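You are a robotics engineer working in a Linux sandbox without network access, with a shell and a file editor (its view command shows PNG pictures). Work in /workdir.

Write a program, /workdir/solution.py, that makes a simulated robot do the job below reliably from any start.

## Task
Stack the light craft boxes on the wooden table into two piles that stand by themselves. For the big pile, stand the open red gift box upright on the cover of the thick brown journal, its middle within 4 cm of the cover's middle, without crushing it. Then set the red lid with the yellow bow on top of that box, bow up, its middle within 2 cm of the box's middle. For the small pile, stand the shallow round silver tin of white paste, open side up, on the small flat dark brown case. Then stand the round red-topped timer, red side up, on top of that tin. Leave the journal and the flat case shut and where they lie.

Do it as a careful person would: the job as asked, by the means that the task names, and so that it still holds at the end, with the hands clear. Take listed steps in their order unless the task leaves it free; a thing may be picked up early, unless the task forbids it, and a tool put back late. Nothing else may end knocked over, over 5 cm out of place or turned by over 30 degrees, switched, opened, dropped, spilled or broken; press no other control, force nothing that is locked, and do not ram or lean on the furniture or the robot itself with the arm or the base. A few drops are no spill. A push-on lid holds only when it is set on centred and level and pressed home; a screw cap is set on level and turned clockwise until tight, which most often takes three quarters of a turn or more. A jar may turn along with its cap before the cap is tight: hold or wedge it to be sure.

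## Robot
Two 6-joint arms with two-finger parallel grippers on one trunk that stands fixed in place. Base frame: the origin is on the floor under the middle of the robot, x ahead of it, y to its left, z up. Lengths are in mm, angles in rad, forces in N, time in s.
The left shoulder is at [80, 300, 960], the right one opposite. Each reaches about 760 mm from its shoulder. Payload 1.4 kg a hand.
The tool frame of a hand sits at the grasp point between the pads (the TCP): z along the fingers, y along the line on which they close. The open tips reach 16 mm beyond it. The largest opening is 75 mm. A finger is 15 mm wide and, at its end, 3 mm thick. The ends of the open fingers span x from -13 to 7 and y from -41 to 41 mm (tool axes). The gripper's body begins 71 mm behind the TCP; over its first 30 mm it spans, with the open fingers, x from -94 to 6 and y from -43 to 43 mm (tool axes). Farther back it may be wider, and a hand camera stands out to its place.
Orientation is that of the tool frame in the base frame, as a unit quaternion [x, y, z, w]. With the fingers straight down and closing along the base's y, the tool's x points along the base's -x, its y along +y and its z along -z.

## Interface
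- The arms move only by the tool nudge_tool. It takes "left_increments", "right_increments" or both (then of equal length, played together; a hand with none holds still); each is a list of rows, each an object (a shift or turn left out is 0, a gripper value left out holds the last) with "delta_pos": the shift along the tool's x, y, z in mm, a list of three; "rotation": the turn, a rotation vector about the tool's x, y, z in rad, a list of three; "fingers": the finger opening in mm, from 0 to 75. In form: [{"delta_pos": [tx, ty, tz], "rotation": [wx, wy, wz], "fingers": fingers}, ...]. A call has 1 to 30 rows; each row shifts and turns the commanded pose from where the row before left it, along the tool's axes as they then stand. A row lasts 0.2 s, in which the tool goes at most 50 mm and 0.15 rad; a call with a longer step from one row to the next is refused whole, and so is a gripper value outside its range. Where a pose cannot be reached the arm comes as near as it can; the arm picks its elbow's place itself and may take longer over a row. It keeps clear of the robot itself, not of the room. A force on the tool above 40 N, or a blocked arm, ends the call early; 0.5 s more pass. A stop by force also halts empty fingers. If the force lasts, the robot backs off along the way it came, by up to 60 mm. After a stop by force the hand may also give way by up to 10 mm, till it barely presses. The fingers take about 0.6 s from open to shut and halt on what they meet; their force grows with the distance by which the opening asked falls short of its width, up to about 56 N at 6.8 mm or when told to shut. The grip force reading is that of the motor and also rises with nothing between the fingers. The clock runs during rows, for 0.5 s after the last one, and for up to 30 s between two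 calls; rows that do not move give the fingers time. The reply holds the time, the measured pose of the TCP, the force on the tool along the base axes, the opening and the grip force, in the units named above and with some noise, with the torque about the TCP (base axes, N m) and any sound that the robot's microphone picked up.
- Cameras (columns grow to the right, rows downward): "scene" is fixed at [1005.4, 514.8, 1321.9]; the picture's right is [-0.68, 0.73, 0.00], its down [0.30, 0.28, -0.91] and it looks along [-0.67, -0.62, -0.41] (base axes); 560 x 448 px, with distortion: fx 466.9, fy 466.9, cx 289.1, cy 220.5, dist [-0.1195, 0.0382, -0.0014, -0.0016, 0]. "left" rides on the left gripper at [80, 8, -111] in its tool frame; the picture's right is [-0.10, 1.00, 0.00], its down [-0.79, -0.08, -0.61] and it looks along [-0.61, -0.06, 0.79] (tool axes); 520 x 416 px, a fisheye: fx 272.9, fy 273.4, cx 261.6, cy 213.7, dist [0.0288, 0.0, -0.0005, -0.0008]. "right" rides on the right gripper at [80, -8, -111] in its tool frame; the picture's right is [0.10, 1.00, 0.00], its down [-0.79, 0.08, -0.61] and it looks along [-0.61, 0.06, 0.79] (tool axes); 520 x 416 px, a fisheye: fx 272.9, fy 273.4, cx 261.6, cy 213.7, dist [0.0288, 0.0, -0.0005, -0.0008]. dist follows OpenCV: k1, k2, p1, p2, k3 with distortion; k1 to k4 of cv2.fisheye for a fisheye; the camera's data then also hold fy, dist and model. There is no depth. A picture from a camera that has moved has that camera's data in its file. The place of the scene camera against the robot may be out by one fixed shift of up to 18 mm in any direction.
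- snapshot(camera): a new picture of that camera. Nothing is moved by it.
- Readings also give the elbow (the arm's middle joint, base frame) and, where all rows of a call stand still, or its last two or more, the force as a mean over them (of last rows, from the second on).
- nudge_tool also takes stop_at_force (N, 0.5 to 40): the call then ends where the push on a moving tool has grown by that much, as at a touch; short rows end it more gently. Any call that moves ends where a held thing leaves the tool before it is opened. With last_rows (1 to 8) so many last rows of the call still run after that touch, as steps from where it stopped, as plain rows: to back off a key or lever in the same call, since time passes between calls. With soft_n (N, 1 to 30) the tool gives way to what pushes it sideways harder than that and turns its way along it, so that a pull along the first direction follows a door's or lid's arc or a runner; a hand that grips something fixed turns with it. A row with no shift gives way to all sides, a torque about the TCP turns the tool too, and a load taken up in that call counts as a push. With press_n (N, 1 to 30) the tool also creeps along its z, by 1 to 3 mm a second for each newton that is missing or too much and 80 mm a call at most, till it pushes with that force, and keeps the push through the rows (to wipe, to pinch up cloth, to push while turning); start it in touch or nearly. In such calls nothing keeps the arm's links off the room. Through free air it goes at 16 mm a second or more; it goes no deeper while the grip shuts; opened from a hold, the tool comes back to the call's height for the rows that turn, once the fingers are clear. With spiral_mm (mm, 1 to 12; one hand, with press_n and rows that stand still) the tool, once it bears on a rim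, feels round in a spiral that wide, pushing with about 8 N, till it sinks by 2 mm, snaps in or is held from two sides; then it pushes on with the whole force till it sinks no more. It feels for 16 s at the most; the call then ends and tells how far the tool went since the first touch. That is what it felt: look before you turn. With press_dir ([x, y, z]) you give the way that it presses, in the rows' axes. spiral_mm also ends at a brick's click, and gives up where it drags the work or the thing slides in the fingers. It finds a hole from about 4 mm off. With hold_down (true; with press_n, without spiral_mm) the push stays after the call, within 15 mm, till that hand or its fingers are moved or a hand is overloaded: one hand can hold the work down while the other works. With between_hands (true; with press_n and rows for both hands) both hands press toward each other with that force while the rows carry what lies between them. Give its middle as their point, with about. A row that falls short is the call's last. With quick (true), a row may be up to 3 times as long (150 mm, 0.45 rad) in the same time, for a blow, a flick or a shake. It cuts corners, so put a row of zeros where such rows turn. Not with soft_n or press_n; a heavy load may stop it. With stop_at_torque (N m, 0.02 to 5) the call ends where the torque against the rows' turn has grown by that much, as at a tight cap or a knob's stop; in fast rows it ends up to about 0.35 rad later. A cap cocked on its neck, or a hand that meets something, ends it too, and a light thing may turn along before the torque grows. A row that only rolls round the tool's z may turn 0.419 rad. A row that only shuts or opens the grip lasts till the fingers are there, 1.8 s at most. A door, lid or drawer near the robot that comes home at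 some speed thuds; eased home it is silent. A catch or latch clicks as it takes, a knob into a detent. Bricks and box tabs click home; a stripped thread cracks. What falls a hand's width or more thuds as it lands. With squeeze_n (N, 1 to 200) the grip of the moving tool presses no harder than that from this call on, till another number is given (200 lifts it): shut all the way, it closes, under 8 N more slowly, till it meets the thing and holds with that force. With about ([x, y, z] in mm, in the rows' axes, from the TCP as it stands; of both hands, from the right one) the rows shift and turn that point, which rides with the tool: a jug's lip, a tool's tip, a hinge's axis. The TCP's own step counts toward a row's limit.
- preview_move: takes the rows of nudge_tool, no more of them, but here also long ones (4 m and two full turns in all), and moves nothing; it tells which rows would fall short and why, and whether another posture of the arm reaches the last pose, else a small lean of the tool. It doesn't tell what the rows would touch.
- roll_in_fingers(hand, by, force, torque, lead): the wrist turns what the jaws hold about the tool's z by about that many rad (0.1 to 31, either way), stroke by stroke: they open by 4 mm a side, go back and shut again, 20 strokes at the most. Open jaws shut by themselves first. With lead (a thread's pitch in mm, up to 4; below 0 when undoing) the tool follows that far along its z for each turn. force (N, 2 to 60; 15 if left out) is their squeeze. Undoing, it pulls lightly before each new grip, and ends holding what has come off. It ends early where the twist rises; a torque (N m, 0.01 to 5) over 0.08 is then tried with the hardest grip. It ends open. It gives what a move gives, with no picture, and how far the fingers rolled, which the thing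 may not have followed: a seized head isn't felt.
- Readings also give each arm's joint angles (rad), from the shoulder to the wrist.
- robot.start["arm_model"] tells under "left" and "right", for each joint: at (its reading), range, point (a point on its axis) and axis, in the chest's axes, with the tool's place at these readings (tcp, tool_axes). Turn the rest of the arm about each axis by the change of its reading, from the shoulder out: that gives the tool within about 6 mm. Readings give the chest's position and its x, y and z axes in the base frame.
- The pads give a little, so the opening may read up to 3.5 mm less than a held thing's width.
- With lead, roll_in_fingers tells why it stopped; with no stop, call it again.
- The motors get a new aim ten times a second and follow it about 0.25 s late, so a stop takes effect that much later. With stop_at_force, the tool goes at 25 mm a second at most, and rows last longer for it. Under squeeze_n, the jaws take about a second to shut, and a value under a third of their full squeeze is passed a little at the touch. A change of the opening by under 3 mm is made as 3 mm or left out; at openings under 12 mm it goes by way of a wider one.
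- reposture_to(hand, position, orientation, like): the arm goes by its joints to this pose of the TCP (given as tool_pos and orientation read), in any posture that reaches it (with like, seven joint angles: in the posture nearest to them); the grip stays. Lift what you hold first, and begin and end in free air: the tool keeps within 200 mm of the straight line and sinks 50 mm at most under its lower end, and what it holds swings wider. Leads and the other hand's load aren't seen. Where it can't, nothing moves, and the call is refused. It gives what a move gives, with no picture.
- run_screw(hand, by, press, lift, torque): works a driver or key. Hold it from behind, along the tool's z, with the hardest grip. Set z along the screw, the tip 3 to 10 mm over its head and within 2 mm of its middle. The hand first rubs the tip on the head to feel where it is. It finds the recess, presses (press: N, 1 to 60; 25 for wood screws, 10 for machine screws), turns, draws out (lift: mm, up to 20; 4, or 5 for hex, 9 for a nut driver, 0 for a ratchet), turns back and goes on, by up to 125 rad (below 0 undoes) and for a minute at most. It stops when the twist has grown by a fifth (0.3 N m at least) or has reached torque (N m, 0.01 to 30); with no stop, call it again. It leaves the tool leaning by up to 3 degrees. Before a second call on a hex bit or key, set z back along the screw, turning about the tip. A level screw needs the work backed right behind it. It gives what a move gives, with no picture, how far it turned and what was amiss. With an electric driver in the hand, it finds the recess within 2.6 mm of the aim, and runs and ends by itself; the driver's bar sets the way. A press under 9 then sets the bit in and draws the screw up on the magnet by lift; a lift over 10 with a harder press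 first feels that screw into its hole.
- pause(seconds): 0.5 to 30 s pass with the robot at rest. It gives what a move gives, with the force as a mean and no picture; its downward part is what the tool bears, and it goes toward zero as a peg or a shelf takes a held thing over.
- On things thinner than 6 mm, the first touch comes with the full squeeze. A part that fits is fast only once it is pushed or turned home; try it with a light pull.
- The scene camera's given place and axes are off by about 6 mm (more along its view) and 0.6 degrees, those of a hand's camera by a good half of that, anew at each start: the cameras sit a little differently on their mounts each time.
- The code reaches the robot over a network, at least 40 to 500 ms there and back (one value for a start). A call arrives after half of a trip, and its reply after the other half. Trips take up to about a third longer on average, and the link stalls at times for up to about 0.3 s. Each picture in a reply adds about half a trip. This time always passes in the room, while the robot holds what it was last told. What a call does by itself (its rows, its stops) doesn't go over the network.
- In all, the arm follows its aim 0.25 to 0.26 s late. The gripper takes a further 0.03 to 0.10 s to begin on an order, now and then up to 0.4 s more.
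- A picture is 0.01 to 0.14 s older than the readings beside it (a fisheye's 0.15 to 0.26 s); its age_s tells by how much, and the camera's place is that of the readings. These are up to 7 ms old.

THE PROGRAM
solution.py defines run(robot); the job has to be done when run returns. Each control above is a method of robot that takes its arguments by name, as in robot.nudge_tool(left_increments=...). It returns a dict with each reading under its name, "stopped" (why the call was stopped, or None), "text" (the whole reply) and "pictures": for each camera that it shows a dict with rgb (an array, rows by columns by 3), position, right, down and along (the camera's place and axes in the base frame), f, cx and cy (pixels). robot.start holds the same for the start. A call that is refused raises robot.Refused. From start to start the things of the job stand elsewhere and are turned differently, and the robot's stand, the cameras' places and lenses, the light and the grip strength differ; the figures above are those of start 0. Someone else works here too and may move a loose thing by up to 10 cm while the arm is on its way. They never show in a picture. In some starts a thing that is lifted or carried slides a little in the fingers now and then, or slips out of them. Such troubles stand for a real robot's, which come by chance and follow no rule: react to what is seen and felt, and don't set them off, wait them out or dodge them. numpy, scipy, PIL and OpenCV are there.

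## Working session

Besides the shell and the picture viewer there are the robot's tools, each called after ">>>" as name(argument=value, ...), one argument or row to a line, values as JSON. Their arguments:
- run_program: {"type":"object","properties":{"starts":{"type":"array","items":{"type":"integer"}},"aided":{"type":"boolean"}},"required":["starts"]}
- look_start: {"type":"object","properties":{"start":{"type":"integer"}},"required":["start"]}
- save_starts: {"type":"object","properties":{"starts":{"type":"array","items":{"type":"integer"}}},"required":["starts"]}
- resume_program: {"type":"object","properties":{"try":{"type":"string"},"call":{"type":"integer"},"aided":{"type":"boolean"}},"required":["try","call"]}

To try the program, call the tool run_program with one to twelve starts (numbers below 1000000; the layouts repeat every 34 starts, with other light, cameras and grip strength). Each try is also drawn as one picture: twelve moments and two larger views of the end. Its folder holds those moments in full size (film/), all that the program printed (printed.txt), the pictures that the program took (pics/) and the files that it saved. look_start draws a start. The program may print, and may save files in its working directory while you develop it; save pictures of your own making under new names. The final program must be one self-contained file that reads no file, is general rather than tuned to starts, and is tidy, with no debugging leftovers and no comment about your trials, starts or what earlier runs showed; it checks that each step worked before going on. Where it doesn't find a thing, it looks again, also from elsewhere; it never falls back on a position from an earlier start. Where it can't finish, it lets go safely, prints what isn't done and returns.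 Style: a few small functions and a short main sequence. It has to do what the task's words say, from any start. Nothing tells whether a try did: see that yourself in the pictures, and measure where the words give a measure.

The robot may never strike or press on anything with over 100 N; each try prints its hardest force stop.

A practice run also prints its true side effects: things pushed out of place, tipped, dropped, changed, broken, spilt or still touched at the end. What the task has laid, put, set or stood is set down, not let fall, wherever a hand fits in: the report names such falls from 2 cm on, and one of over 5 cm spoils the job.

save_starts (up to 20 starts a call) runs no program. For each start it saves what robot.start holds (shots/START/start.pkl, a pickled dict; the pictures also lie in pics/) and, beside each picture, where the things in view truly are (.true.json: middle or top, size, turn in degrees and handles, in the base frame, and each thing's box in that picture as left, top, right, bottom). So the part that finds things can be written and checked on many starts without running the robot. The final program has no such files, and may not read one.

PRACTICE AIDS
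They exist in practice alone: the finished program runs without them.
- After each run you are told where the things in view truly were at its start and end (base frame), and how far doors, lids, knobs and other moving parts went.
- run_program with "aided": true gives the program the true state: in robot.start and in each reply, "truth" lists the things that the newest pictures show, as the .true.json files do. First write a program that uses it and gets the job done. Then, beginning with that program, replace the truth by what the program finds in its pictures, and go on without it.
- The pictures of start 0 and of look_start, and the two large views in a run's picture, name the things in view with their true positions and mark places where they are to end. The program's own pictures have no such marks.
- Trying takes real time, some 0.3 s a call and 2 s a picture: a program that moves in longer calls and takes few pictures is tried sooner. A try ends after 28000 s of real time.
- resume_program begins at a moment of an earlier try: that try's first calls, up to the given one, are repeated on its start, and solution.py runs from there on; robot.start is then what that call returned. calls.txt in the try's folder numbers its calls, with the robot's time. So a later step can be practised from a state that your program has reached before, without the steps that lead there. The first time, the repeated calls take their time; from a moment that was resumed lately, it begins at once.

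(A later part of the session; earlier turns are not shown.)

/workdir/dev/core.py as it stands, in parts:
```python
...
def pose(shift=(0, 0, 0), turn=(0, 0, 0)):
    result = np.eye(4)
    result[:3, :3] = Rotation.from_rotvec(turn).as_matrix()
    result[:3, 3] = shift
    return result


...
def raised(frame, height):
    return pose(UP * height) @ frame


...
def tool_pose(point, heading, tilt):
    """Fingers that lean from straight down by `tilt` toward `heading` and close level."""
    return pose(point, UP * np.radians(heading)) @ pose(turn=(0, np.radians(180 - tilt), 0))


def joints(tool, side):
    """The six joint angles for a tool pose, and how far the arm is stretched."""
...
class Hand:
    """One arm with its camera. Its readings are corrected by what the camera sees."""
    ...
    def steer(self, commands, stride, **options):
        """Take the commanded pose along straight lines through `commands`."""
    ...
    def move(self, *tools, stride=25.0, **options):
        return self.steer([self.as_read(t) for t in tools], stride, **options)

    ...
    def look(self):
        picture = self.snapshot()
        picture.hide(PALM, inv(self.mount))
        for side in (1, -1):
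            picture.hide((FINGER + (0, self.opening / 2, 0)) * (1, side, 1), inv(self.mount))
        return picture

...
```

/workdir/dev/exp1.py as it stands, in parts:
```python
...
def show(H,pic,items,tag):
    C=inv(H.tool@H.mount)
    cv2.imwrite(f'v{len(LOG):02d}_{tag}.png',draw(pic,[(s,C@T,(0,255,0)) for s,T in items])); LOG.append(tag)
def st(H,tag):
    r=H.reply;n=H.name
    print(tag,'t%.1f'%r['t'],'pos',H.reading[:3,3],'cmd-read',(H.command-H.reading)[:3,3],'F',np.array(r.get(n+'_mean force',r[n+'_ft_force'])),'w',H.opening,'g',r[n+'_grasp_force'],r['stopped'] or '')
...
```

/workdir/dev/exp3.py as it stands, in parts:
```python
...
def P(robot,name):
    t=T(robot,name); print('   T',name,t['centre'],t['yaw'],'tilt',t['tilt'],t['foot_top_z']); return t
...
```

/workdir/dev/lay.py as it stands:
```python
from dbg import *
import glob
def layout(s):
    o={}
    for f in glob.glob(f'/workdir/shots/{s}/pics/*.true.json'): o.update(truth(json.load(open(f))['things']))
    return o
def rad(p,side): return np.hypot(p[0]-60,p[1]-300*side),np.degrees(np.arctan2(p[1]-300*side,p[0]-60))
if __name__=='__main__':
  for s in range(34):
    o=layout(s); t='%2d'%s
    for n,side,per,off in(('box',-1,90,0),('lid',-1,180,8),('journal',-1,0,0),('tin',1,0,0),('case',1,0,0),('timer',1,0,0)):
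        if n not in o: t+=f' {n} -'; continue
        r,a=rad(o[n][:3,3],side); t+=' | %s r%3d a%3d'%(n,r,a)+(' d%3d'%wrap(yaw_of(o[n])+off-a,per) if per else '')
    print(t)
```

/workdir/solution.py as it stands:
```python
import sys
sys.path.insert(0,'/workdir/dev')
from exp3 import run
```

View /workdir/dev/m.png

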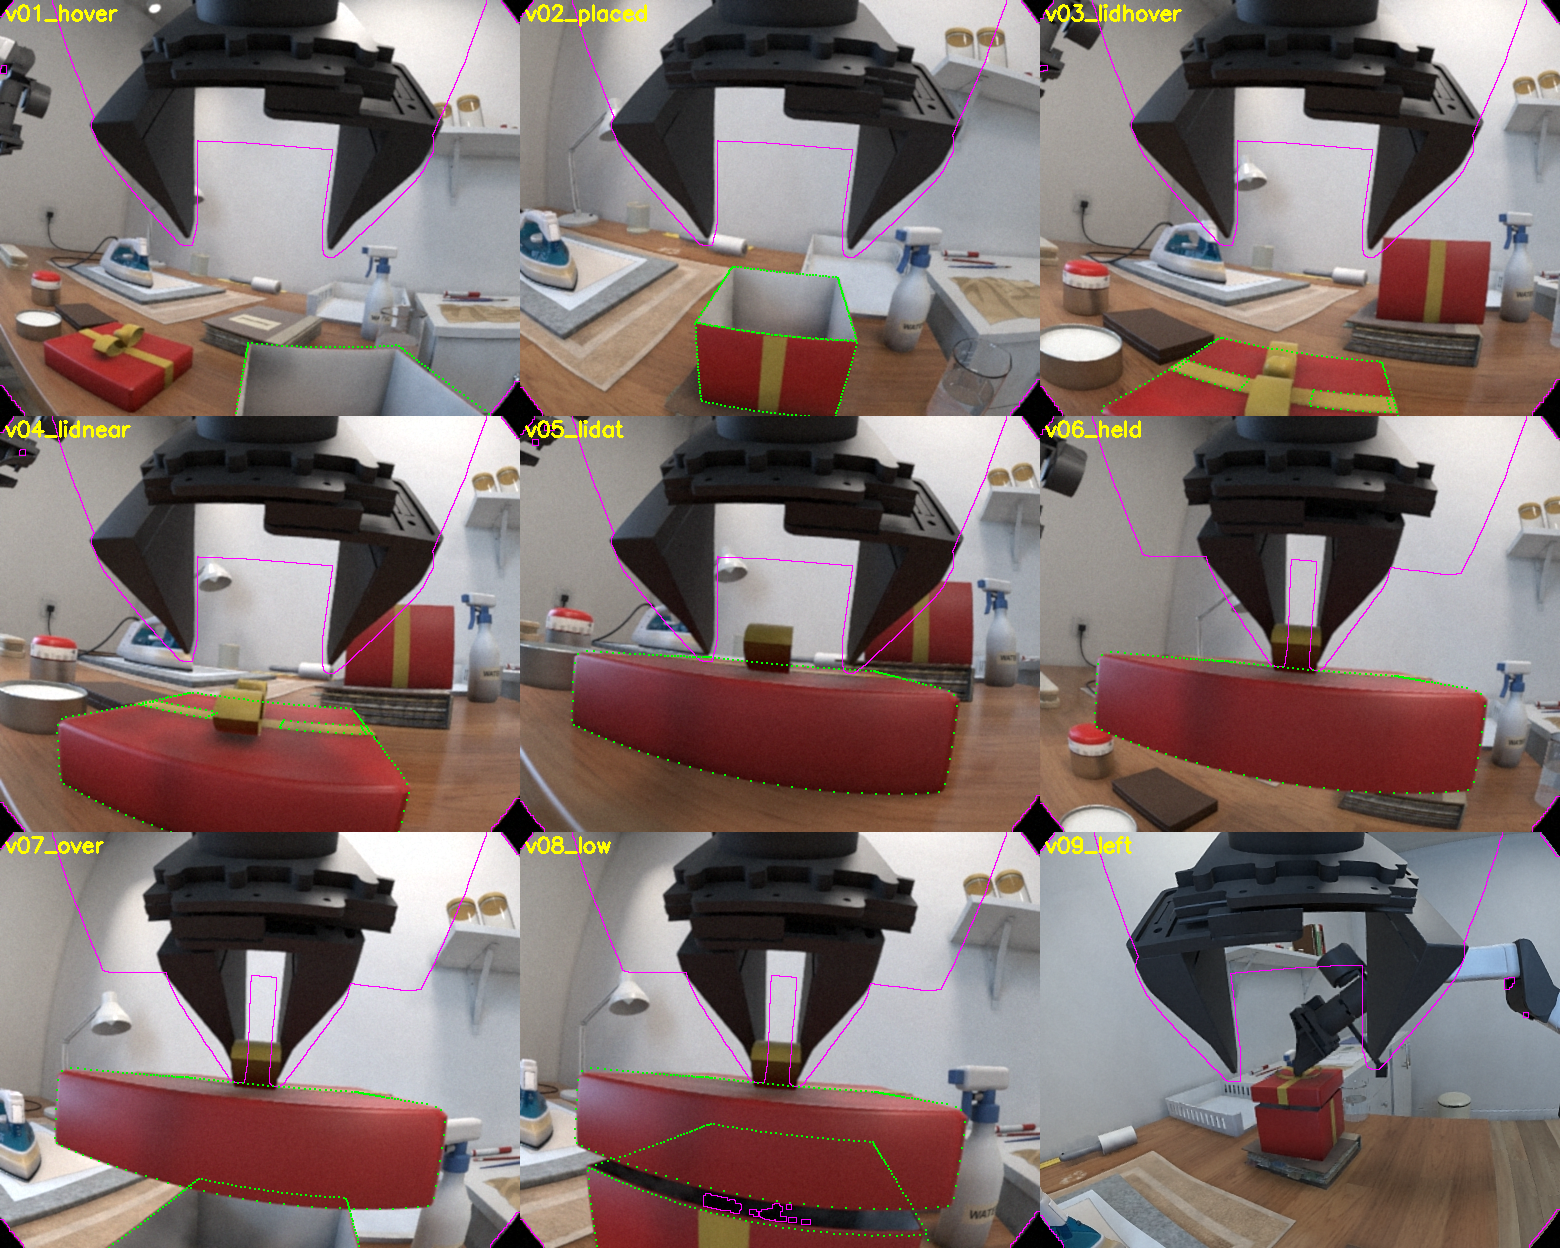

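```bash
cd /workdir/dev; cat > exp4.py <<'E'
from exp3 import *
def restore(robot):
    a=pickle.load(open('/workdir/dev/state.pkl','rb')); Hs=[]
    for d in a[:2]:
        H=Hand.__new__(Hand); H.__dict__.update(d); H.robot=robot; Hs.append(H)
    return Hs+a[2:]
def down(robot,R,n=14):
    for k in range(n):
        R.steer([raised(R.command,-5)],6)
        if (R.command-R.reading)[2,3]<-13: break
    st(R,'down'); a=P(robot,'box lid'); b=P(robot,'keepsake box')
def run(robot):
    L,R,box,g=restore(robot)
    np.set_printoptions(precision=2)
    print(R.reply['right_joint angles'],joints(R.reading,-1),joints(R.command,-1))
    c0=R.command.copy()
    for dy in(3,0,6,10,-5):
        R.steer([pose((0,dy,0))@c0],10); st(R,'dy %d'%dy); P(robot,'box lid'); down(robot,R); pic=R.look(); show(R,pic,[],'r');  pic=L.look(); show(L,pic,[],'l')
        R.steer([raised(R.command,75)],10); 
E
sed -i 's/exp3/exp4/' ../solution.py
```

```text
(no output)
```

>>> resume_program(
  try="009_start8",
  call=63,
  aided=true,
)

```text
start 8: the program ran to its end; ended at 144 s after 97 calls; force stops 0; side effects: keepsake box lid is still touched; picture: runs/010_start8/film.png
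truly, at the start (base frame, mm): keepsake box middle [442.0, -335.0, 848.0], turned -65.0 degrees; junk journal cover top [736.0, -145.0, 837.0], turned 88.0 degrees; box lid middle [473.0, -75.0, 826.0], turned 15.0 degrees; tin of solid paste middle [416.0, 69.0, 812.0], turned 168.0 degrees; ink pad middle [514.0, 97.0, 807.0], turned -89.0 degrees; kitchen timer middle [480.0, 214.0, 817.0], turned 154.0 degrees; dial middle [480.0, 214.0, 848.0], turned to 0.0 degrees (shut 0.0, open 355.0); ink pad lid middle [514.0, 97.0, 814.0], turned to -0.0 degrees (shut 0.0, open 180.0); wooden clapper middle [498.0, 630.0, 821.0], turned -90.0 degrees
truly, at the end (base frame, mm): keepsake box middle [722.0, -160.0, 886.0], turned -81.0 degrees; box lid middle [725.0, -160.0, 948.0], turned 9.0 degrees; tin of solid paste middle [416.0, 69.0, 812.0], turned 168.0 degrees; ink pad middle [514.0, 97.0, 807.0], turned -89.0 degrees; kitchen timer middle [480.0, 214.0, 817.0], turned 154.0 degrees; journal cover middle [736.0, -145.0, 836.0], turned to -0.0 degrees (shut 0.0, open 115.0); junk journal middle [736.0, -142.0, 817.0], turned 88.0 degrees; trigger middle [860.0, -307.0, 950.0], turned to -0.0 degrees (shut 0.0, open 17.0); water sprayer middle [867.0, -326.0, 897.0], turned -70.0 degrees; filling cup middle [710.0, -379.0, 847.0], turned 90.0 degrees; dial middle [480.0, 214.0, 848.0], turned to 0.0 degrees (shut 0.0, open 355.0); ink pad lid middle [514.0, 97.0, 814.0], turned to -0.0 degrees (shut 0.0, open 180.0); spray button middle [793.0, 300.0, 943.0], slid to -0.0 (shut 0.0, open 5.0); filler flap middle [790.0, 288.0, 914.0], turned to 0.0 degrees (shut 0.0, open 125.0); steam dial middle [797.0, 319.0, 945.0], turned to 0.0 degrees (shut 0.0, open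 120.0); heat dial middle [810.0, 376.0, 885.0], turned to 0.0 degrees (shut 0.0, open 270.0)
truly, parts that move: dial turns from 0 (shut) to 355 (open) degrees: 0 at the start, 0 to 0 on the way, 0 at the end; ink pad lid turns from 0 (shut) to 180 (open) degrees: -0 at the start, -0 to -0 on the way, -0 at the end; journal cover turns from 0 (shut) to 115 (open) degrees: -0 at the start, -0 to -0 on the way, -0 at the end; trigger turns from 0 (shut) to 17 (open) degrees: -0 at the start, -0 to -0 on the way, -0 at the end; filler flap turns from 0 (shut) to 125 (open) degrees: 0 at the start, 0 to 0 on the way, 0 at the end; spray button slides from 0 (shut) to 5 (open) mm: -0 at the start, -0 to -0 on the way, -0 at the end; steam dial turns from 0 (shut) to 120 (open) degrees: 0 at the start, 0 to 0 on the way, 0 at the end; heat dial turns from 0 (shut) to 270 (open) degrees: 0 at the start, 0 to 0 on the way, 0 at the end
[0.202, 1.073, 0.0, 0.466, 0.572, 1.548, -0.003] (array([ 0.2 ,  1.08,  0.46,  0.58,  0.02, -0.  ]), np.float64(513.1979210061063)) (array([ 0.19,  1.2 ,  0.24,  0.67,  0.02, -0.01]), np.float64(528.2104685670242))
dy 3 t75.1 pos [ 723.9 -158.1  992.3] cmd-read [17.32 -1.21 -0.06] F [-7.2 -1.7 -0.5] w 17.0 g 11.3 
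   T box lid [732.0, -158.0, 971.0] 8.0 tilt 0 [945.0, 998.0]
down t79.2 pos [ 730.2 -157.2  980.4] cmd-read [ 11.02  -2.11 -13.16] F [7.9 2.1 3.2] w 17.0 g 11.4 
   T box lid [737.0, -156.0, 960.0] 8.0 tilt 0 [934.0, 986.0]
   T keepsake box [732.0, -155.0, 886.0] -83.0 tilt 0 [837.0, 934.0]
dy 0 t85.0 pos [ 729.  -158.2  973.2] cmd-read [12.22 -4.11 19.04] F [5.3 1.8 4.7] w 17.8 g 15.2 
   T box lid [736.0, -155.0, 954.0] 8.0 tilt 5 [922.0, 986.0]
down t93.5 pos [ 739.6 -156.4  950.9] cmd-read [  1.62  -5.91 -13.66] F [-2.2 -1.3  5.7] w 17.0 g 11.8 
   T box lid [746.0, -155.0, 934.0] 8.0 tilt 0 [908.0, 960.0]
   T keepsake box [745.0, -156.0, 886.0] -82.0 tilt 0 [837.0, 934.0]
dy 6 t99.3 pos [ 722.9 -158.   957.6] cmd-read [18.32  1.69 34.64] F [0.1 0.3 2.2] w 17.0 g 11.5 
   T box lid [729.0, -160.0, 938.0] 8.0 tilt 3 [908.0, 969.0]
down t108.6 pos [ 741.3 -152.6  949.2] cmd-read [ -0.08  -3.71 -16.96] F [ 0.4 -0.1  7.6] w 17.0 g 11.8 
   T box lid [748.0, -154.0, 934.0] 8.0 tilt 0 [908.0, 960.0]
   T keepsake box [747.0, -154.0, 886.0] -82.0 tilt 0 [837.0, 934.0]
dy 10 t114.2 pos [ 724.4 -153.5  957.6] cmd-read [16.82  1.19 34.64] F [10.5  1.6  3. ] w 17.0 g 11.3 
   T box lid [730.0, -156.0, 939.0] 8.0 tilt 4 [908.0, 970.0]
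down t123.8 pos [ 741.4 -148.7  948.1] cmd-read [ -0.18  -3.61 -15.86] F [ 0.2 -0.4  7.3] w 17.0 g 11.5 
   T box lid [748.0, -151.0, 934.0] 8.0 tilt 0 [908.0, 960.0]
   T keepsake box [747.0, -151.0, 886.0] -82.0 tilt 0 [837.0, 934.0]
dy -5 t129.7 pos [ 727.7 -157.9  952.8] cmd-read [13.52 -9.41 39.44] F [5.6 1.5 1.9] w 17.0 g 11.1 
   T box lid [733.0, -156.0, 936.0] 9.0 tilt 2 [908.0, 965.0]
down t138.9 pos [ 740.5 -156.   946.9] cmd-read [  0.72 -11.31 -14.66] F [1.8 1.5 7.3] w 17.0 g 11.3 
   T box lid [746.0, -154.0, 934.0] 9.0 tilt 0 [908.0, 960.0]
   T keepsake box [744.0, -154.0, 886.0] -81.0 tilt 0 [837.0, 934.0]
```

```bash
cd /workdir/dev; cat errfit.py kin.py; python errfit.py | tail -30
```

```text
import pickle,sys
from vis0 import *
np.set_printoptions(precision=2,suppress=True,linewidth=170)
for run in sys.argv[1:]:
  am,O,res=pickle.load(open(f'cam_{run}.pkl','rb'))
  for hand in('right','left'):
    A=[];b=[];ids=[]
    for i,h,r,pic,Tc,n,med in res:
        if h!=hand or n<170: continue
        v=View(pic); Tt=read(r,h); Tr=Tc@inv(v.T)@Tt
        e=np.r_[Tr[:3,3]-Tt[:3,3],Rot.from_matrix(Tr[:3,:3]@Tt[:3,:3].T).as_rotvec()*200]
        T,F=fk_model(am[h],r[h+'_joint angles'],True); p=Tt[:3,3]
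        J=np.array([np.r_[np.cross(a,p-c),a*200]*np.pi/180 for c,a in F]).T
        coms=[((F[1][0]+F[2][0])/2,1.4,2),((F[2][0]+F[3][0])/2,1.0,3),(F[4][0],0.7,4),(p-Tt[:3,2]*110-Tt[:3,0]*44,0.7,6)]
        tau=np.array([sum(a@np.cross(c0-c,[0,0,-9.81*m])/1000 for c0,m,k in coms if k>j) for j,(c,a) in enumerate(F)])
        M=np.zeros((6,6)); M[:3,:3]=Tt[:3,:3]; M[3:,3:]=Tt[:3,:3]*200*np.pi/180
        A.append(np.c_[J,(J*tau)[:,1:5],M]); b.append(e); ids.append(i)
    A=np.vstack(A); b=np.concatenate(b)
    for nm,sd in(('off+flex+mount',[2]*6+[.5]*4+[4]*3+[2]*3),('off+mount',[2]*6+[1e-4]*4+[4]*3+[2]*3),('off+mount.4',[2]*6+[1e-4]*4+[4]*3+[.4]*3)):
        x=np.linalg.solve(A.T@A+np.diag(1/np.array(sd)**2),A.T@b); r=(b-A@x).reshape(-1,6)
        print(run,hand,nm,x,'rms',r.std(0))
import numpy as np
from scipy.spatial.transform import Rotation as Rot
def rv(v): return Rot.from_rotvec(v).as_matrix()
def pose(R,p):
    T=np.eye(4); T[:3,:3]=R; T[:3,3]=p; return T
def tool(p,head,tilt):
    return pose(rv([0,0,np.radians(head)])@rv([0,-np.radians(tilt),0])@np.diag([-1.,1,-1]),p)
def fk_model(m,q,frames=False):
    T=np.eye(4); F=[]
    for a,p,q0,qq in zip(m['axis'],m['point'],m['at'],q):
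        a=np.array(a,float); p=np.array(p,float)
        if a.any():
            a/=np.linalg.norm(a)
            F.append((T[:3,:3]@p+T[:3,3]+[0,0,960],T[:3,:3]@a))
            R=rv(a*(qq-q0)); T=T@pose(R,p-R@p)
    T=T@pose(np.array(m['tool_axes']).T,m['tcp']); T[2,3]+=960
    return (T,F) if frames else T
L1,L2,BEND=264.0,252.3,0.2405
def ik(T,side):
    """side +1 left, -1 right"""
    x,y,z=T[:3,0],T[:3,1],T[:3,2]
    W=T[:3,3]-166.1*z-44.1*x-[60,300*side,960]
    az=np.arctan2(W[1],W[0]); e=np.array([np.cos(az),np.sin(az),0]); n=np.array([-e[1],e[0],0])
    pitch=np.arctan2(z@e,z[2]); pitch%=2*np.pi
    yaw=np.arcsin(np.clip(z@n,-1,1))
    r=W@e-20-74.1*np.sin(pitch); h=W[2]-74.1*np.cos(pitch)
    d=np.hypot(r,h)
    c=(d*d-L1*L1-L2*L2)/(2*L1*L2)
    el=np.arccos(np.clip(c,-1,1))
    q2=np.arctan2(r,h)-np.arctan2(L2*np.sin(el),L1+L2*np.cos(el))
    q4=el+BEND; q5=pitch-q2-q4
    a6=np.cos(pitch)*e-np.sin(pitch)*np.array([0,0,1.])
    roll=np.arctan2(-(y@a6),x@a6)
    return np.array([az,q2,q4,q5,yaw,roll]),d
def read(r,hand):
    return pose(Rot.from_quat(r[hand+'_orientation']).as_matrix(),r[hand+'_tool_pos'])
def rows(A,B,step=25.,turn=0.1):
    w=Rot.from_matrix(A[:3,:3].T@B[:3,:3]).as_rotvec(); d=B[:3,3]-A[:3,3]
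    n=int(max(1,np.ceil(np.linalg.norm(d)/step),np.ceil(np.linalg.norm(w)/turn)))
    return [{'delta_pos':((A[:3,:3]@rv(w*i/n)).T@d/n).tolist(),'rotation':(w/n).tolist()} for i in range(n)]
class Arm:
    def __init__(s,robot,hand): s.robot=robot; s.hand=hand; s.r=robot.start
    @property
    def T(s): return read(s.r,s.hand)
    def send(s,rw,**k):
        for i in range(0,len(rw),30):
            s.r=s.robot.nudge_tool(**{s.hand+'_increments':rw[i:i+30]},**k)
            if s.r['stopped']: print('STOP',s.r['stopped']); break
        return s.r
    def go(s,B,fix=0,step=25.,**k):
        s.send(rows(s.T,B,step),**k)
        for _ in range(fix): s.send(rows(s.T,B))
        return s.r
    def fingers(s,w,**k): return s.send([{'fingers':w}],**k)
```

```bash
cd /workdir/dev; python errfit.py 004_start0 004_start2 004_start34 | cut -c1-210; python - <<'E'
import pickle,numpy as np
for s in (0,5):
    d=pickle.load(open(f'/workdir/shots/{s}/start.pkl','rb')); print(d['arm_model']['right'], {k:v for k,v in d.items() if 'chest' in k})
E
```

```text
004_start0 right off+flex+mount [ 0.51  1.64 -4.57  1.23  2.13  1.52 -0.03  0.68 -0.49 -0.45  2.38  1.51  0.19 -0.33 -0.07  1.19] rms [0.87 1.38 0.87 1.08 0.66 0.71]
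004_start0 right off+mount [ 0.5   1.67 -1.19  1.1   2.12  1.51 -0.    0.    0.   -0.    2.68  1.56 -1.11 -0.35 -0.33  1.17] rms [0.95 1.5  1.44 1.07 0.65 0.7 ]
004_start0 right off+mount.4 [ 0.48  1.64 -1.16  1.05  2.08  2.58 -0.    0.    0.   -0.    2.73  0.71 -1.07 -0.31 -0.29  0.1 ] rms [0.95 1.49 1.46 1.07 0.63 0.7 ]
004_start0 left off+flex+mount [ 0.64 -0.59  3.18 -2.13 -0.6   0.67  0.07 -0.59  0.48  0.01  0.5  -2.77 -1.73 -0.49 -0.82 -0.17] rms [1.01 0.74 1.41 0.8  0.85 0.76]
004_start0 left off+mount [ 0.67 -0.01  0.23 -1.96 -0.53  0.68  0.   -0.    0.    0.    0.37 -2.76 -1.25 -0.43 -0.72 -0.18] rms [0.98 0.75 2.02 0.74 0.72 0.77]
004_start0 left off+mount.4 [ 0.73 -0.07  0.29 -2.13 -0.33  0.91  0.   -0.   -0.    0.    0.86 -2.65 -1.26 -0.27 -0.5  -0.02] rms [0.97 0.78 2.02 0.76 0.71 0.77]
004_start2 right off+flex+mount [-0.64  3.7  -7.49  2.38 -2.09 -1.24 -0.18  0.99 -0.86 -0.33 -8.32  1.6   3.15 -0.03 -0.65 -1.36] rms [1.45 1.57 1.23 1.1  0.85 0.77]
004_start2 right off+mount [-0.61  2.69 -2.67  2.09 -2.04 -1.33 -0.    0.    0.   -0.   -7.47  1.62  1.07 -0.1  -0.98 -1.23] rms [1.62 1.69 2.87 1.08 0.8  0.75]
004_start2 right off+mount.4 [-0.59  2.6  -2.57  1.94 -2.03 -2.45 -0.    0.    0.   -0.   -7.26  2.37  1.15 -0.09 -0.83 -0.1 ] rms [1.65 1.7  2.9  1.01 0.75 0.76]
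004_start2 left off+flex+mount [-1.03  3.7  -4.7   3.84 -0.15 -0.05 -0.04  0.16  0.8  -0.04 -0.92  2.33 -6.84 -0.39  0.64 -0.5 ] rms [1.87 2.15 1.14 1.18 1.94 1.75]
004_start2 left off+mount [-0.97  3.45 -3.42  3.63  0.25  0.04 -0.    0.    0.   -0.   -0.53  1.71 -9.48 -0.    0.8  -0.46] rms [1.77 2.05 1.39 1.05 2.49 1.74]
004_start2 left off+mount.4 [-1.01  3.52 -3.51  3.84  0.18  0.42 -0.    0.    0.   -0.   -1.02  1.84 -9.46 -0.03  0.59 -0.04] rms [1.78 2.12 1.38 0.9  2.5  1.72]
004_start34 right off+flex+mount [ 0.49  2.09 -5.4   1.27  1.77  1.21 -0.04  0.81 -0.69 -0.27 -2.74 -1.1  -5.22 -0.05 -0.14  1.31] rms [0.92 1.46 0.89 1.21 0.75 0.7 ]
004_start34 right off+mount [ 0.54  2.19 -1.55  1.14  1.84  1.23 -0.    0.    0.   -0.   -2.05 -1.2  -6.87 -0.13 -0.48  1.33] rms [1.07 1.54 1.55 1.2  0.81 0.7 ]
004_start34 right off+mount.4 [ 0.53  2.14 -1.49  1.06  1.82  2.45 -0.    0.    0.   -0.   -1.92 -2.16 -6.81 -0.1  -0.39  0.11] rms [1.07 1.54 1.58 1.19 0.8  0.7 ]
004_start34 left off+flex+mount [ 0.31 -1.19  2.96 -2.09 -0.56  0.08  0.1  -0.48  0.46  0.    1.19  1.04 -4.21 -0.55 -0.88 -0.42] rms [0.9  0.71 1.4  0.58 0.79 0.79]
004_start34 left off+mount [ 0.36 -0.17  0.41 -1.86 -0.45  0.11  0.   -0.    0.    0.    1.34  1.13 -4.27 -0.44 -0.87 -0.43] rms [0.88 0.69 1.99 0.62 0.61 0.78]
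004_start34 left off+mount.4 [ 0.42 -0.23  0.49 -2.06 -0.23  0.56  0.   -0.    0.    0.    1.92  1.41 -4.28 -0.27 -0.61 -0.04] rms [0.88 0.69 2.   0.63 0.63 0.8 ]
{'at': [-0.70738, 0.0569, 0.0, 1.55928, 1.51721, 1.57987, -0.70616], 'range': [[-2.58309, 3.01942], [-1.53589, 2.05949], [0.0, 0.0], [0.03491, 3.05433], [-1.53589, 1.53589], [0.03491, 3.10669], [-2.05949, 2.05949]], 'point': [[60.0, -300.0, -40.9], [75.2, -313.0, 0.0], [75.2, -313.0, 0.0], [86.6, -322.7, 263.6], [274.7, -483.5, 312.4], [305.2, -509.6, 238.7], [275.2, -484.4, 203.1]], 'axis': [[0.0, 0.0, 1.0], [0.6499, 0.7601, 0.0], [0.0, 0.0, 0.0], [0.6499, 0.7601, 0.0], [0.6499, 0.7601, 0.0], [-0.76, 0.6498, -0.0082], [0.0003, -0.0122, -0.9999]], 'slides': [False, False, False, False, False, False, False], 'tcp': [231.2, -485.9, 72.1], 'tool_axes': [[-1.0, 0.0012, -0.0003], [0.0012, 0.9999, -0.0122], [0.0003, -0.0122, -0.9999]]} {'chest position': [-0.1, -0.1, 959.8], 'chest axes': [[1.0, -0.0002, 0.0], [0.0002, 1.0, 0.0], [0.0, 0.0, 1.0]]}
{'at': [-0.71663, 0.05323, 0.0, 1.55631, 1.52297, 1.58232, -0.71209], 'range': [[-2.58309, 3.01942], [-1.53589, 2.05949], [0.0, 0.0], [0.03491, 3.05433], [-1.53589, 1.53589], [0.03491, 3.10669], [-2.05949, 2.05949]], 'point': [[60.0, -300.0, -40.9], [75.1, -313.1, 0.0], [75.1, -313.1, 0.0], [85.7, -322.4, 263.6], [272.0, -484.7, 314.1], [302.3, -511.1, 240.4], [272.5, -485.7, 204.8]], 'axis': [[0.0, 0.0, 1.0], [0.6569, 0.754, 0.0], [0.0, 0.0, 0.0], [0.6569, 0.754, 0.0], [0.6569, 0.754, 0.0], [-0.754, 0.6568, -0.009], [-0.0008, -0.0146, -0.9999]], 'slides': [False, False, False, False, False, False, False], 'tcp': [228.4, -487.4, 73.8], 'tool_axes': [[-1.0, 0.0045, 0.0007], [0.0045, 0.9999, -0.0146], [-0.0008, -0.0146, -0.9999]]} {'chest position': [0.0, 0.0, 959.9], 'chest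 axes': [[1.0, -0.0002, 0.0], [0.0002, 1.0, 0.0], [0.0, 0.0, 1.0]]}
```

```bash
cd /workdir/dev; cat > exp5.py <<'E'
from exp3 import *
def run(robot):
    np.set_printoptions(precision=2)
    R=Hand(robot,'right')
    def at(r,z=1000): return tool_pose((60+r*np.cos(.2),-300+r*np.sin(.2),z),11.46,65)
    R.move(raised(R.tool,20),at(500,1050),at(660))
    for r in range(680,716,4):
        R.move(at(r),stride=10); print(r,'%.1f %.1f'%(joints(R.command,-1)[1],joints(R.reading,-1)[1]),(R.command-R.reading)[:3,3],R.reply['right_joint angles'][3],R.reply['stopped'],R.reply['text'][:150].split('t:')[0].replace('\n',' '))
    R.move(at(700,1070),stride=10); print(R.reply['stopped'],R.reply['text'][:700])
    R.move(at(600,1000)); st(R,'back')
E
sed -i 's/exp4/exp5/' ../solution.py; ls ../runs/009_start8/pics | head -30 | tr '\n' ' '
```

```text
000_left.json 000_left.png 000_right.json 000_right.png 000_scene.json 000_scene.png 003_right.json 003_right.png 007_right.json 007_right.png 016_scene.json 016_scene.png 024_scene.json 024_scene.png 034_scene.json 034_scene.png 037_right.json 037_right.png 041_right.json 041_right.png 044_right.json 044_right.png 050_right.json 050_right.png 053_scene.json 053_scene.png 055_scene.json 055_scene.png 057_right.json 057_right.png 
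```

>>> run_program(
  starts=[8],
  aided=true,
)

```text
start 8: the program ran to its end; ended at 11 s after 12 calls; force stops 0; side effects: none; picture: runs/011_start8/film.png
truly, at the start (base frame, mm): keepsake box middle [442.0, -335.0, 848.0], turned -65.0 degrees; junk journal cover top [736.0, -145.0, 837.0], turned 88.0 degrees; box lid middle [473.0, -75.0, 826.0], turned 15.0 degrees; tin of solid paste middle [416.0, 69.0, 812.0], turned 168.0 degrees; ink pad middle [514.0, 97.0, 807.0], turned -89.0 degrees; kitchen timer middle [480.0, 214.0, 817.0], turned 154.0 degrees; dial middle [480.0, 214.0, 848.0], turned to 0.0 degrees (shut 0.0, open 355.0); ink pad lid middle [514.0, 97.0, 814.0], turned to -0.0 degrees (shut 0.0, open 180.0); wooden clapper middle [498.0, 630.0, 821.0], turned -90.0 degrees
truly, at the end (base frame, mm): keepsake box middle [442.0, -335.0, 848.0], turned -65.0 degrees; junk journal cover top [736.0, -145.0, 837.0], turned 88.0 degrees; box lid middle [473.0, -75.0, 826.0], turned 15.0 degrees; tin of solid paste middle [416.0, 69.0, 812.0], turned 168.0 degrees; ink pad middle [514.0, 97.0, 807.0], turned -89.0 degrees; kitchen timer middle [480.0, 214.0, 817.0], turned 154.0 degrees; dial middle [480.0, 214.0, 848.0], turned to 0.0 degrees (shut 0.0, open 355.0); ink pad lid middle [514.0, 97.0, 814.0], turned to -0.0 degrees (shut 0.0, open 180.0); wooden clapper middle [498.0, 630.0, 821.0], turned -90.0 degrees
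truly, parts that move: dial turns from 0 (shut) to 355 (open) degrees: 0 at the start, 0 to 0 on the way, 0 at the end; ink pad lid turns from 0 (shut) to 180 (open) degrees: -0 at the start, -0 to -0 on the way, -0 at the end
680 495.4 403.7 [480.75 315.6  -21.  ] 1.587 None 
684 499.1 401.9 [482.47 315.29 -18.  ] 1.597 None 
688 502.8 400.6 [484.19 316.68 -14.  ] 1.607 None 
692 506.6 398.7 [486.81 316.88 -11.  ] 1.618 None 
696 510.3 397.3 [488.93 318.37  -7.3 ] 1.627 None 
700 514.0 395.0 [491.65 318.87  -3.1 ] 1.639 None 
704 517.8 393.8 [493.37 320.26   0.3 ] 1.646 None 
708 521.5 391.8 [495.79 320.66   4.1 ] 1.66 None 
712 525.3 390.2 [498.01 321.65   7.9 ] 1.667 None 
None t: 10.0
left_tool_pos: [303.8, 300.1, 1032.0]
left_orientation: [0.005, 1.0, 0.004, -0.007]
left_ft_force: [0.7, 0.2, 0.6]
left_ft_torque: [0.03, -0.01, 0.02]
left_grip_width: 75.1
left_grasp_force: 0.1
left_joint angles: [0.007, 0.089, 0.0, 1.527, 1.539, 1.58, -0.005]
left_elbow: [102.9, 300.0, 1223.0]
right_tool_pos: [312.3, -479.8, 1025.9]
right_orientation: [0.001, 1.0, -0.006, 0.004]
right_ft_force: [-3.8, 1.7, -2.3]
right_ft_torque: [0.02, -0.01, 0.03]
right_grip_width: 75.1
right_grasp_force: 0.0
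right_joint angles: [-0.541, 0.298, 0.0, 1.297, 1.534, 1.578, -0.541]
right_elbow: [143.9, -349.9, 1211.8]
right hand out of reach, approached as far as the arm can: row 8 (row 8: joint 4 at 
back t10.8 pos [ 305.9 -479.  1026.7] cmd-read [342.14 298.2  -26.7 ] F [ 4.6 -1.8  2.4] w 75.1 g 0.1
```

```bash
cd /workdir/dev; cat > exp5.py <<'E'
from exp3 import *
def run(robot):
    np.set_printoptions(precision=2)
    R=Hand(robot,'right')
    def msg(): return ' '.join(l for l in R.reply['text'].split('\n') if not l.startswith(('t:','left_','right_','chest')))[:330]
    def at(r,z=1000): return tool_pose((60+r*np.cos(.2),-300+r*np.sin(.2),z),11.46,65)
    R.move(raised(R.tool,40),stride=10); st(R,'up'); print(msg()); R.command=R.reading
    R.move(at(500,1050),at(660)); print(msg())
    for r in range(688,712,4):
        R.move(at(r),stride=10); print(r,'%.1f %.1f'%(joints(R.command,-1)[1],joints(R.reading,-1)[1]),(R.command-R.reading)[:3,3],R.reply['right_joint angles'][3],msg())
    R.move(at(600,1000)); st(R,'back'); print(msg())
E
python - <<'E'
import cv2
a=cv2.imread('/workdir/runs/009_start8/pics/037_right.png')[::-1,::-1]; b=cv2.imread('/workdir/runs/009_start8/v06_held.png')
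cv2.imwrite('/workdir/dev/m.png',cv2.vconcat([cv2.resize(a[255:375,150:370],(1320,720),interpolation=cv2.INTER_CUBIC),cv2.resize(b[220:330,40:480],(1320,330),interpolation=cv2.INTER_CUBIC)]))
E
```

```text
(no output)
```

>>> run_program(
  starts=[8],
  aided=true,
)

```text
start 8: the program ran to its end; ended at 13 s after 9 calls; force stops 0; side effects: none; picture: runs/012_start8/film.png
truly, at the start (base frame, mm): keepsake box middle [442.0, -335.0, 848.0], turned -65.0 degrees; junk journal cover top [736.0, -145.0, 837.0], turned 88.0 degrees; box lid middle [473.0, -75.0, 826.0], turned 15.0 degrees; tin of solid paste middle [416.0, 69.0, 812.0], turned 168.0 degrees; ink pad middle [514.0, 97.0, 807.0], turned -89.0 degrees; kitchen timer middle [480.0, 214.0, 817.0], turned 154.0 degrees; dial middle [480.0, 214.0, 848.0], turned to 0.0 degrees (shut 0.0, open 355.0); ink pad lid middle [514.0, 97.0, 814.0], turned to -0.0 degrees (shut 0.0, open 180.0); wooden clapper middle [498.0, 630.0, 821.0], turned -90.0 degrees
truly, at the end (base frame, mm): keepsake box middle [442.0, -335.0, 848.0], turned -65.0 degrees; junk journal cover top [736.0, -145.0, 837.0], turned 88.0 degrees; box lid middle [473.0, -75.0, 826.0], turned 15.0 degrees; tin of solid paste middle [416.0, 69.0, 812.0], turned 168.0 degrees; ink pad middle [514.0, 97.0, 807.0], turned -89.0 degrees; kitchen timer middle [480.0, 214.0, 817.0], turned 154.0 degrees; journal cover middle [736.0, -145.0, 836.0], turned to -0.0 degrees (shut 0.0, open 115.0); junk journal middle [736.0, -142.0, 817.0], turned 88.0 degrees; trigger middle [860.0, -307.0, 950.0], turned to -0.0 degrees (shut 0.0, open 17.0); filling cup middle [710.0, -379.0, 847.0], turned 90.0 degrees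; dial middle [480.0, 214.0, 848.0], turned to 0.0 degrees (shut 0.0, open 355.0); water sprayer middle [867.0, -326.0, 897.0], turned -70.0 degrees; ink pad lid middle [514.0, 97.0, 814.0], turned to -0.0 degrees (shut 0.0, open 180.0); wooden clapper middle [498.0, 630.0, 821.0], turned -90.0 degrees
truly, parts that move: dial turns from 0 (shut) to 355 (open) degrees: 0 at the start, 0 to 0 on the way, 0 at the end; ink pad lid turns from 0 (shut) to 180 (open) degrees: -0 at the start, -0 to -0 on the way, -0 at the end; journal cover turns from 0 (shut) to 115 (open) degrees: -0 at the start, -0 to -0 on the way, -0 at the end; trigger turns from 0 (shut) to 17 (open) degrees: -0 at the start, -0 to -0 on the way, -0 at the end
up t0.8 pos [ 237.6 -478.4 1034.6] cmd-read [ 1.  -0.6 38.6] F [-2.   2.2 -2.6] w 75.1 g 0.0 
right hand out of reach, approached as far as the arm can: row 1 (row 1: joint 4 at its end (1 is at the shoulder); short by 6.0 mm and 0.0 rad) right joints allow a turn about the tool's z of: [2.967, -1.396]
right joints allow a turn about the tool's z of: [2.094, -1.92]
688 502.8 503.4 [ -0.31   0.48 -10.6 ] 0.689 right joints allow a turn about the tool's z of: [2.094, -1.92]
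692 506.6 507.1 [ -0.79   0.58 -10.3 ] 0.621 right joints allow a turn about the tool's z of: [2.094, -1.92]
696 510.3 511.4 [ -0.97   0.07 -10.3 ] 0.524 right joints allow a turn about the tool's z of: [2.094, -1.92]
700 514.0 514.9 [ -0.55   0.57 -12.  ] 0.387 right joints allow a turn about the tool's z of: [2.094, -1.92]
704 517.8 516.2 [  0.87   0.66 -10.6 ] 0.304 right joints allow a turn about the tool's z of: [0.698, 0.0]
708 521.5 516.4 [  5.09   1.26 -11.6 ] 0.3 right hand out of reach, approached as far as the arm can: row 1 (row 1: the arm is stretched; short by 6.0 mm and 0.0 rad) right joints allow a turn about the tool's z of: [0.524, -0.524]
back t12.8 pos [ 642.  -182.9  993.6] cmd-read [6.04 2.1  6.4 ] F [7.1 2.3 0.7] w 75.1 g 0.1 
right joints allow a turn about the tool's z of: [2.094, -2.094]
```

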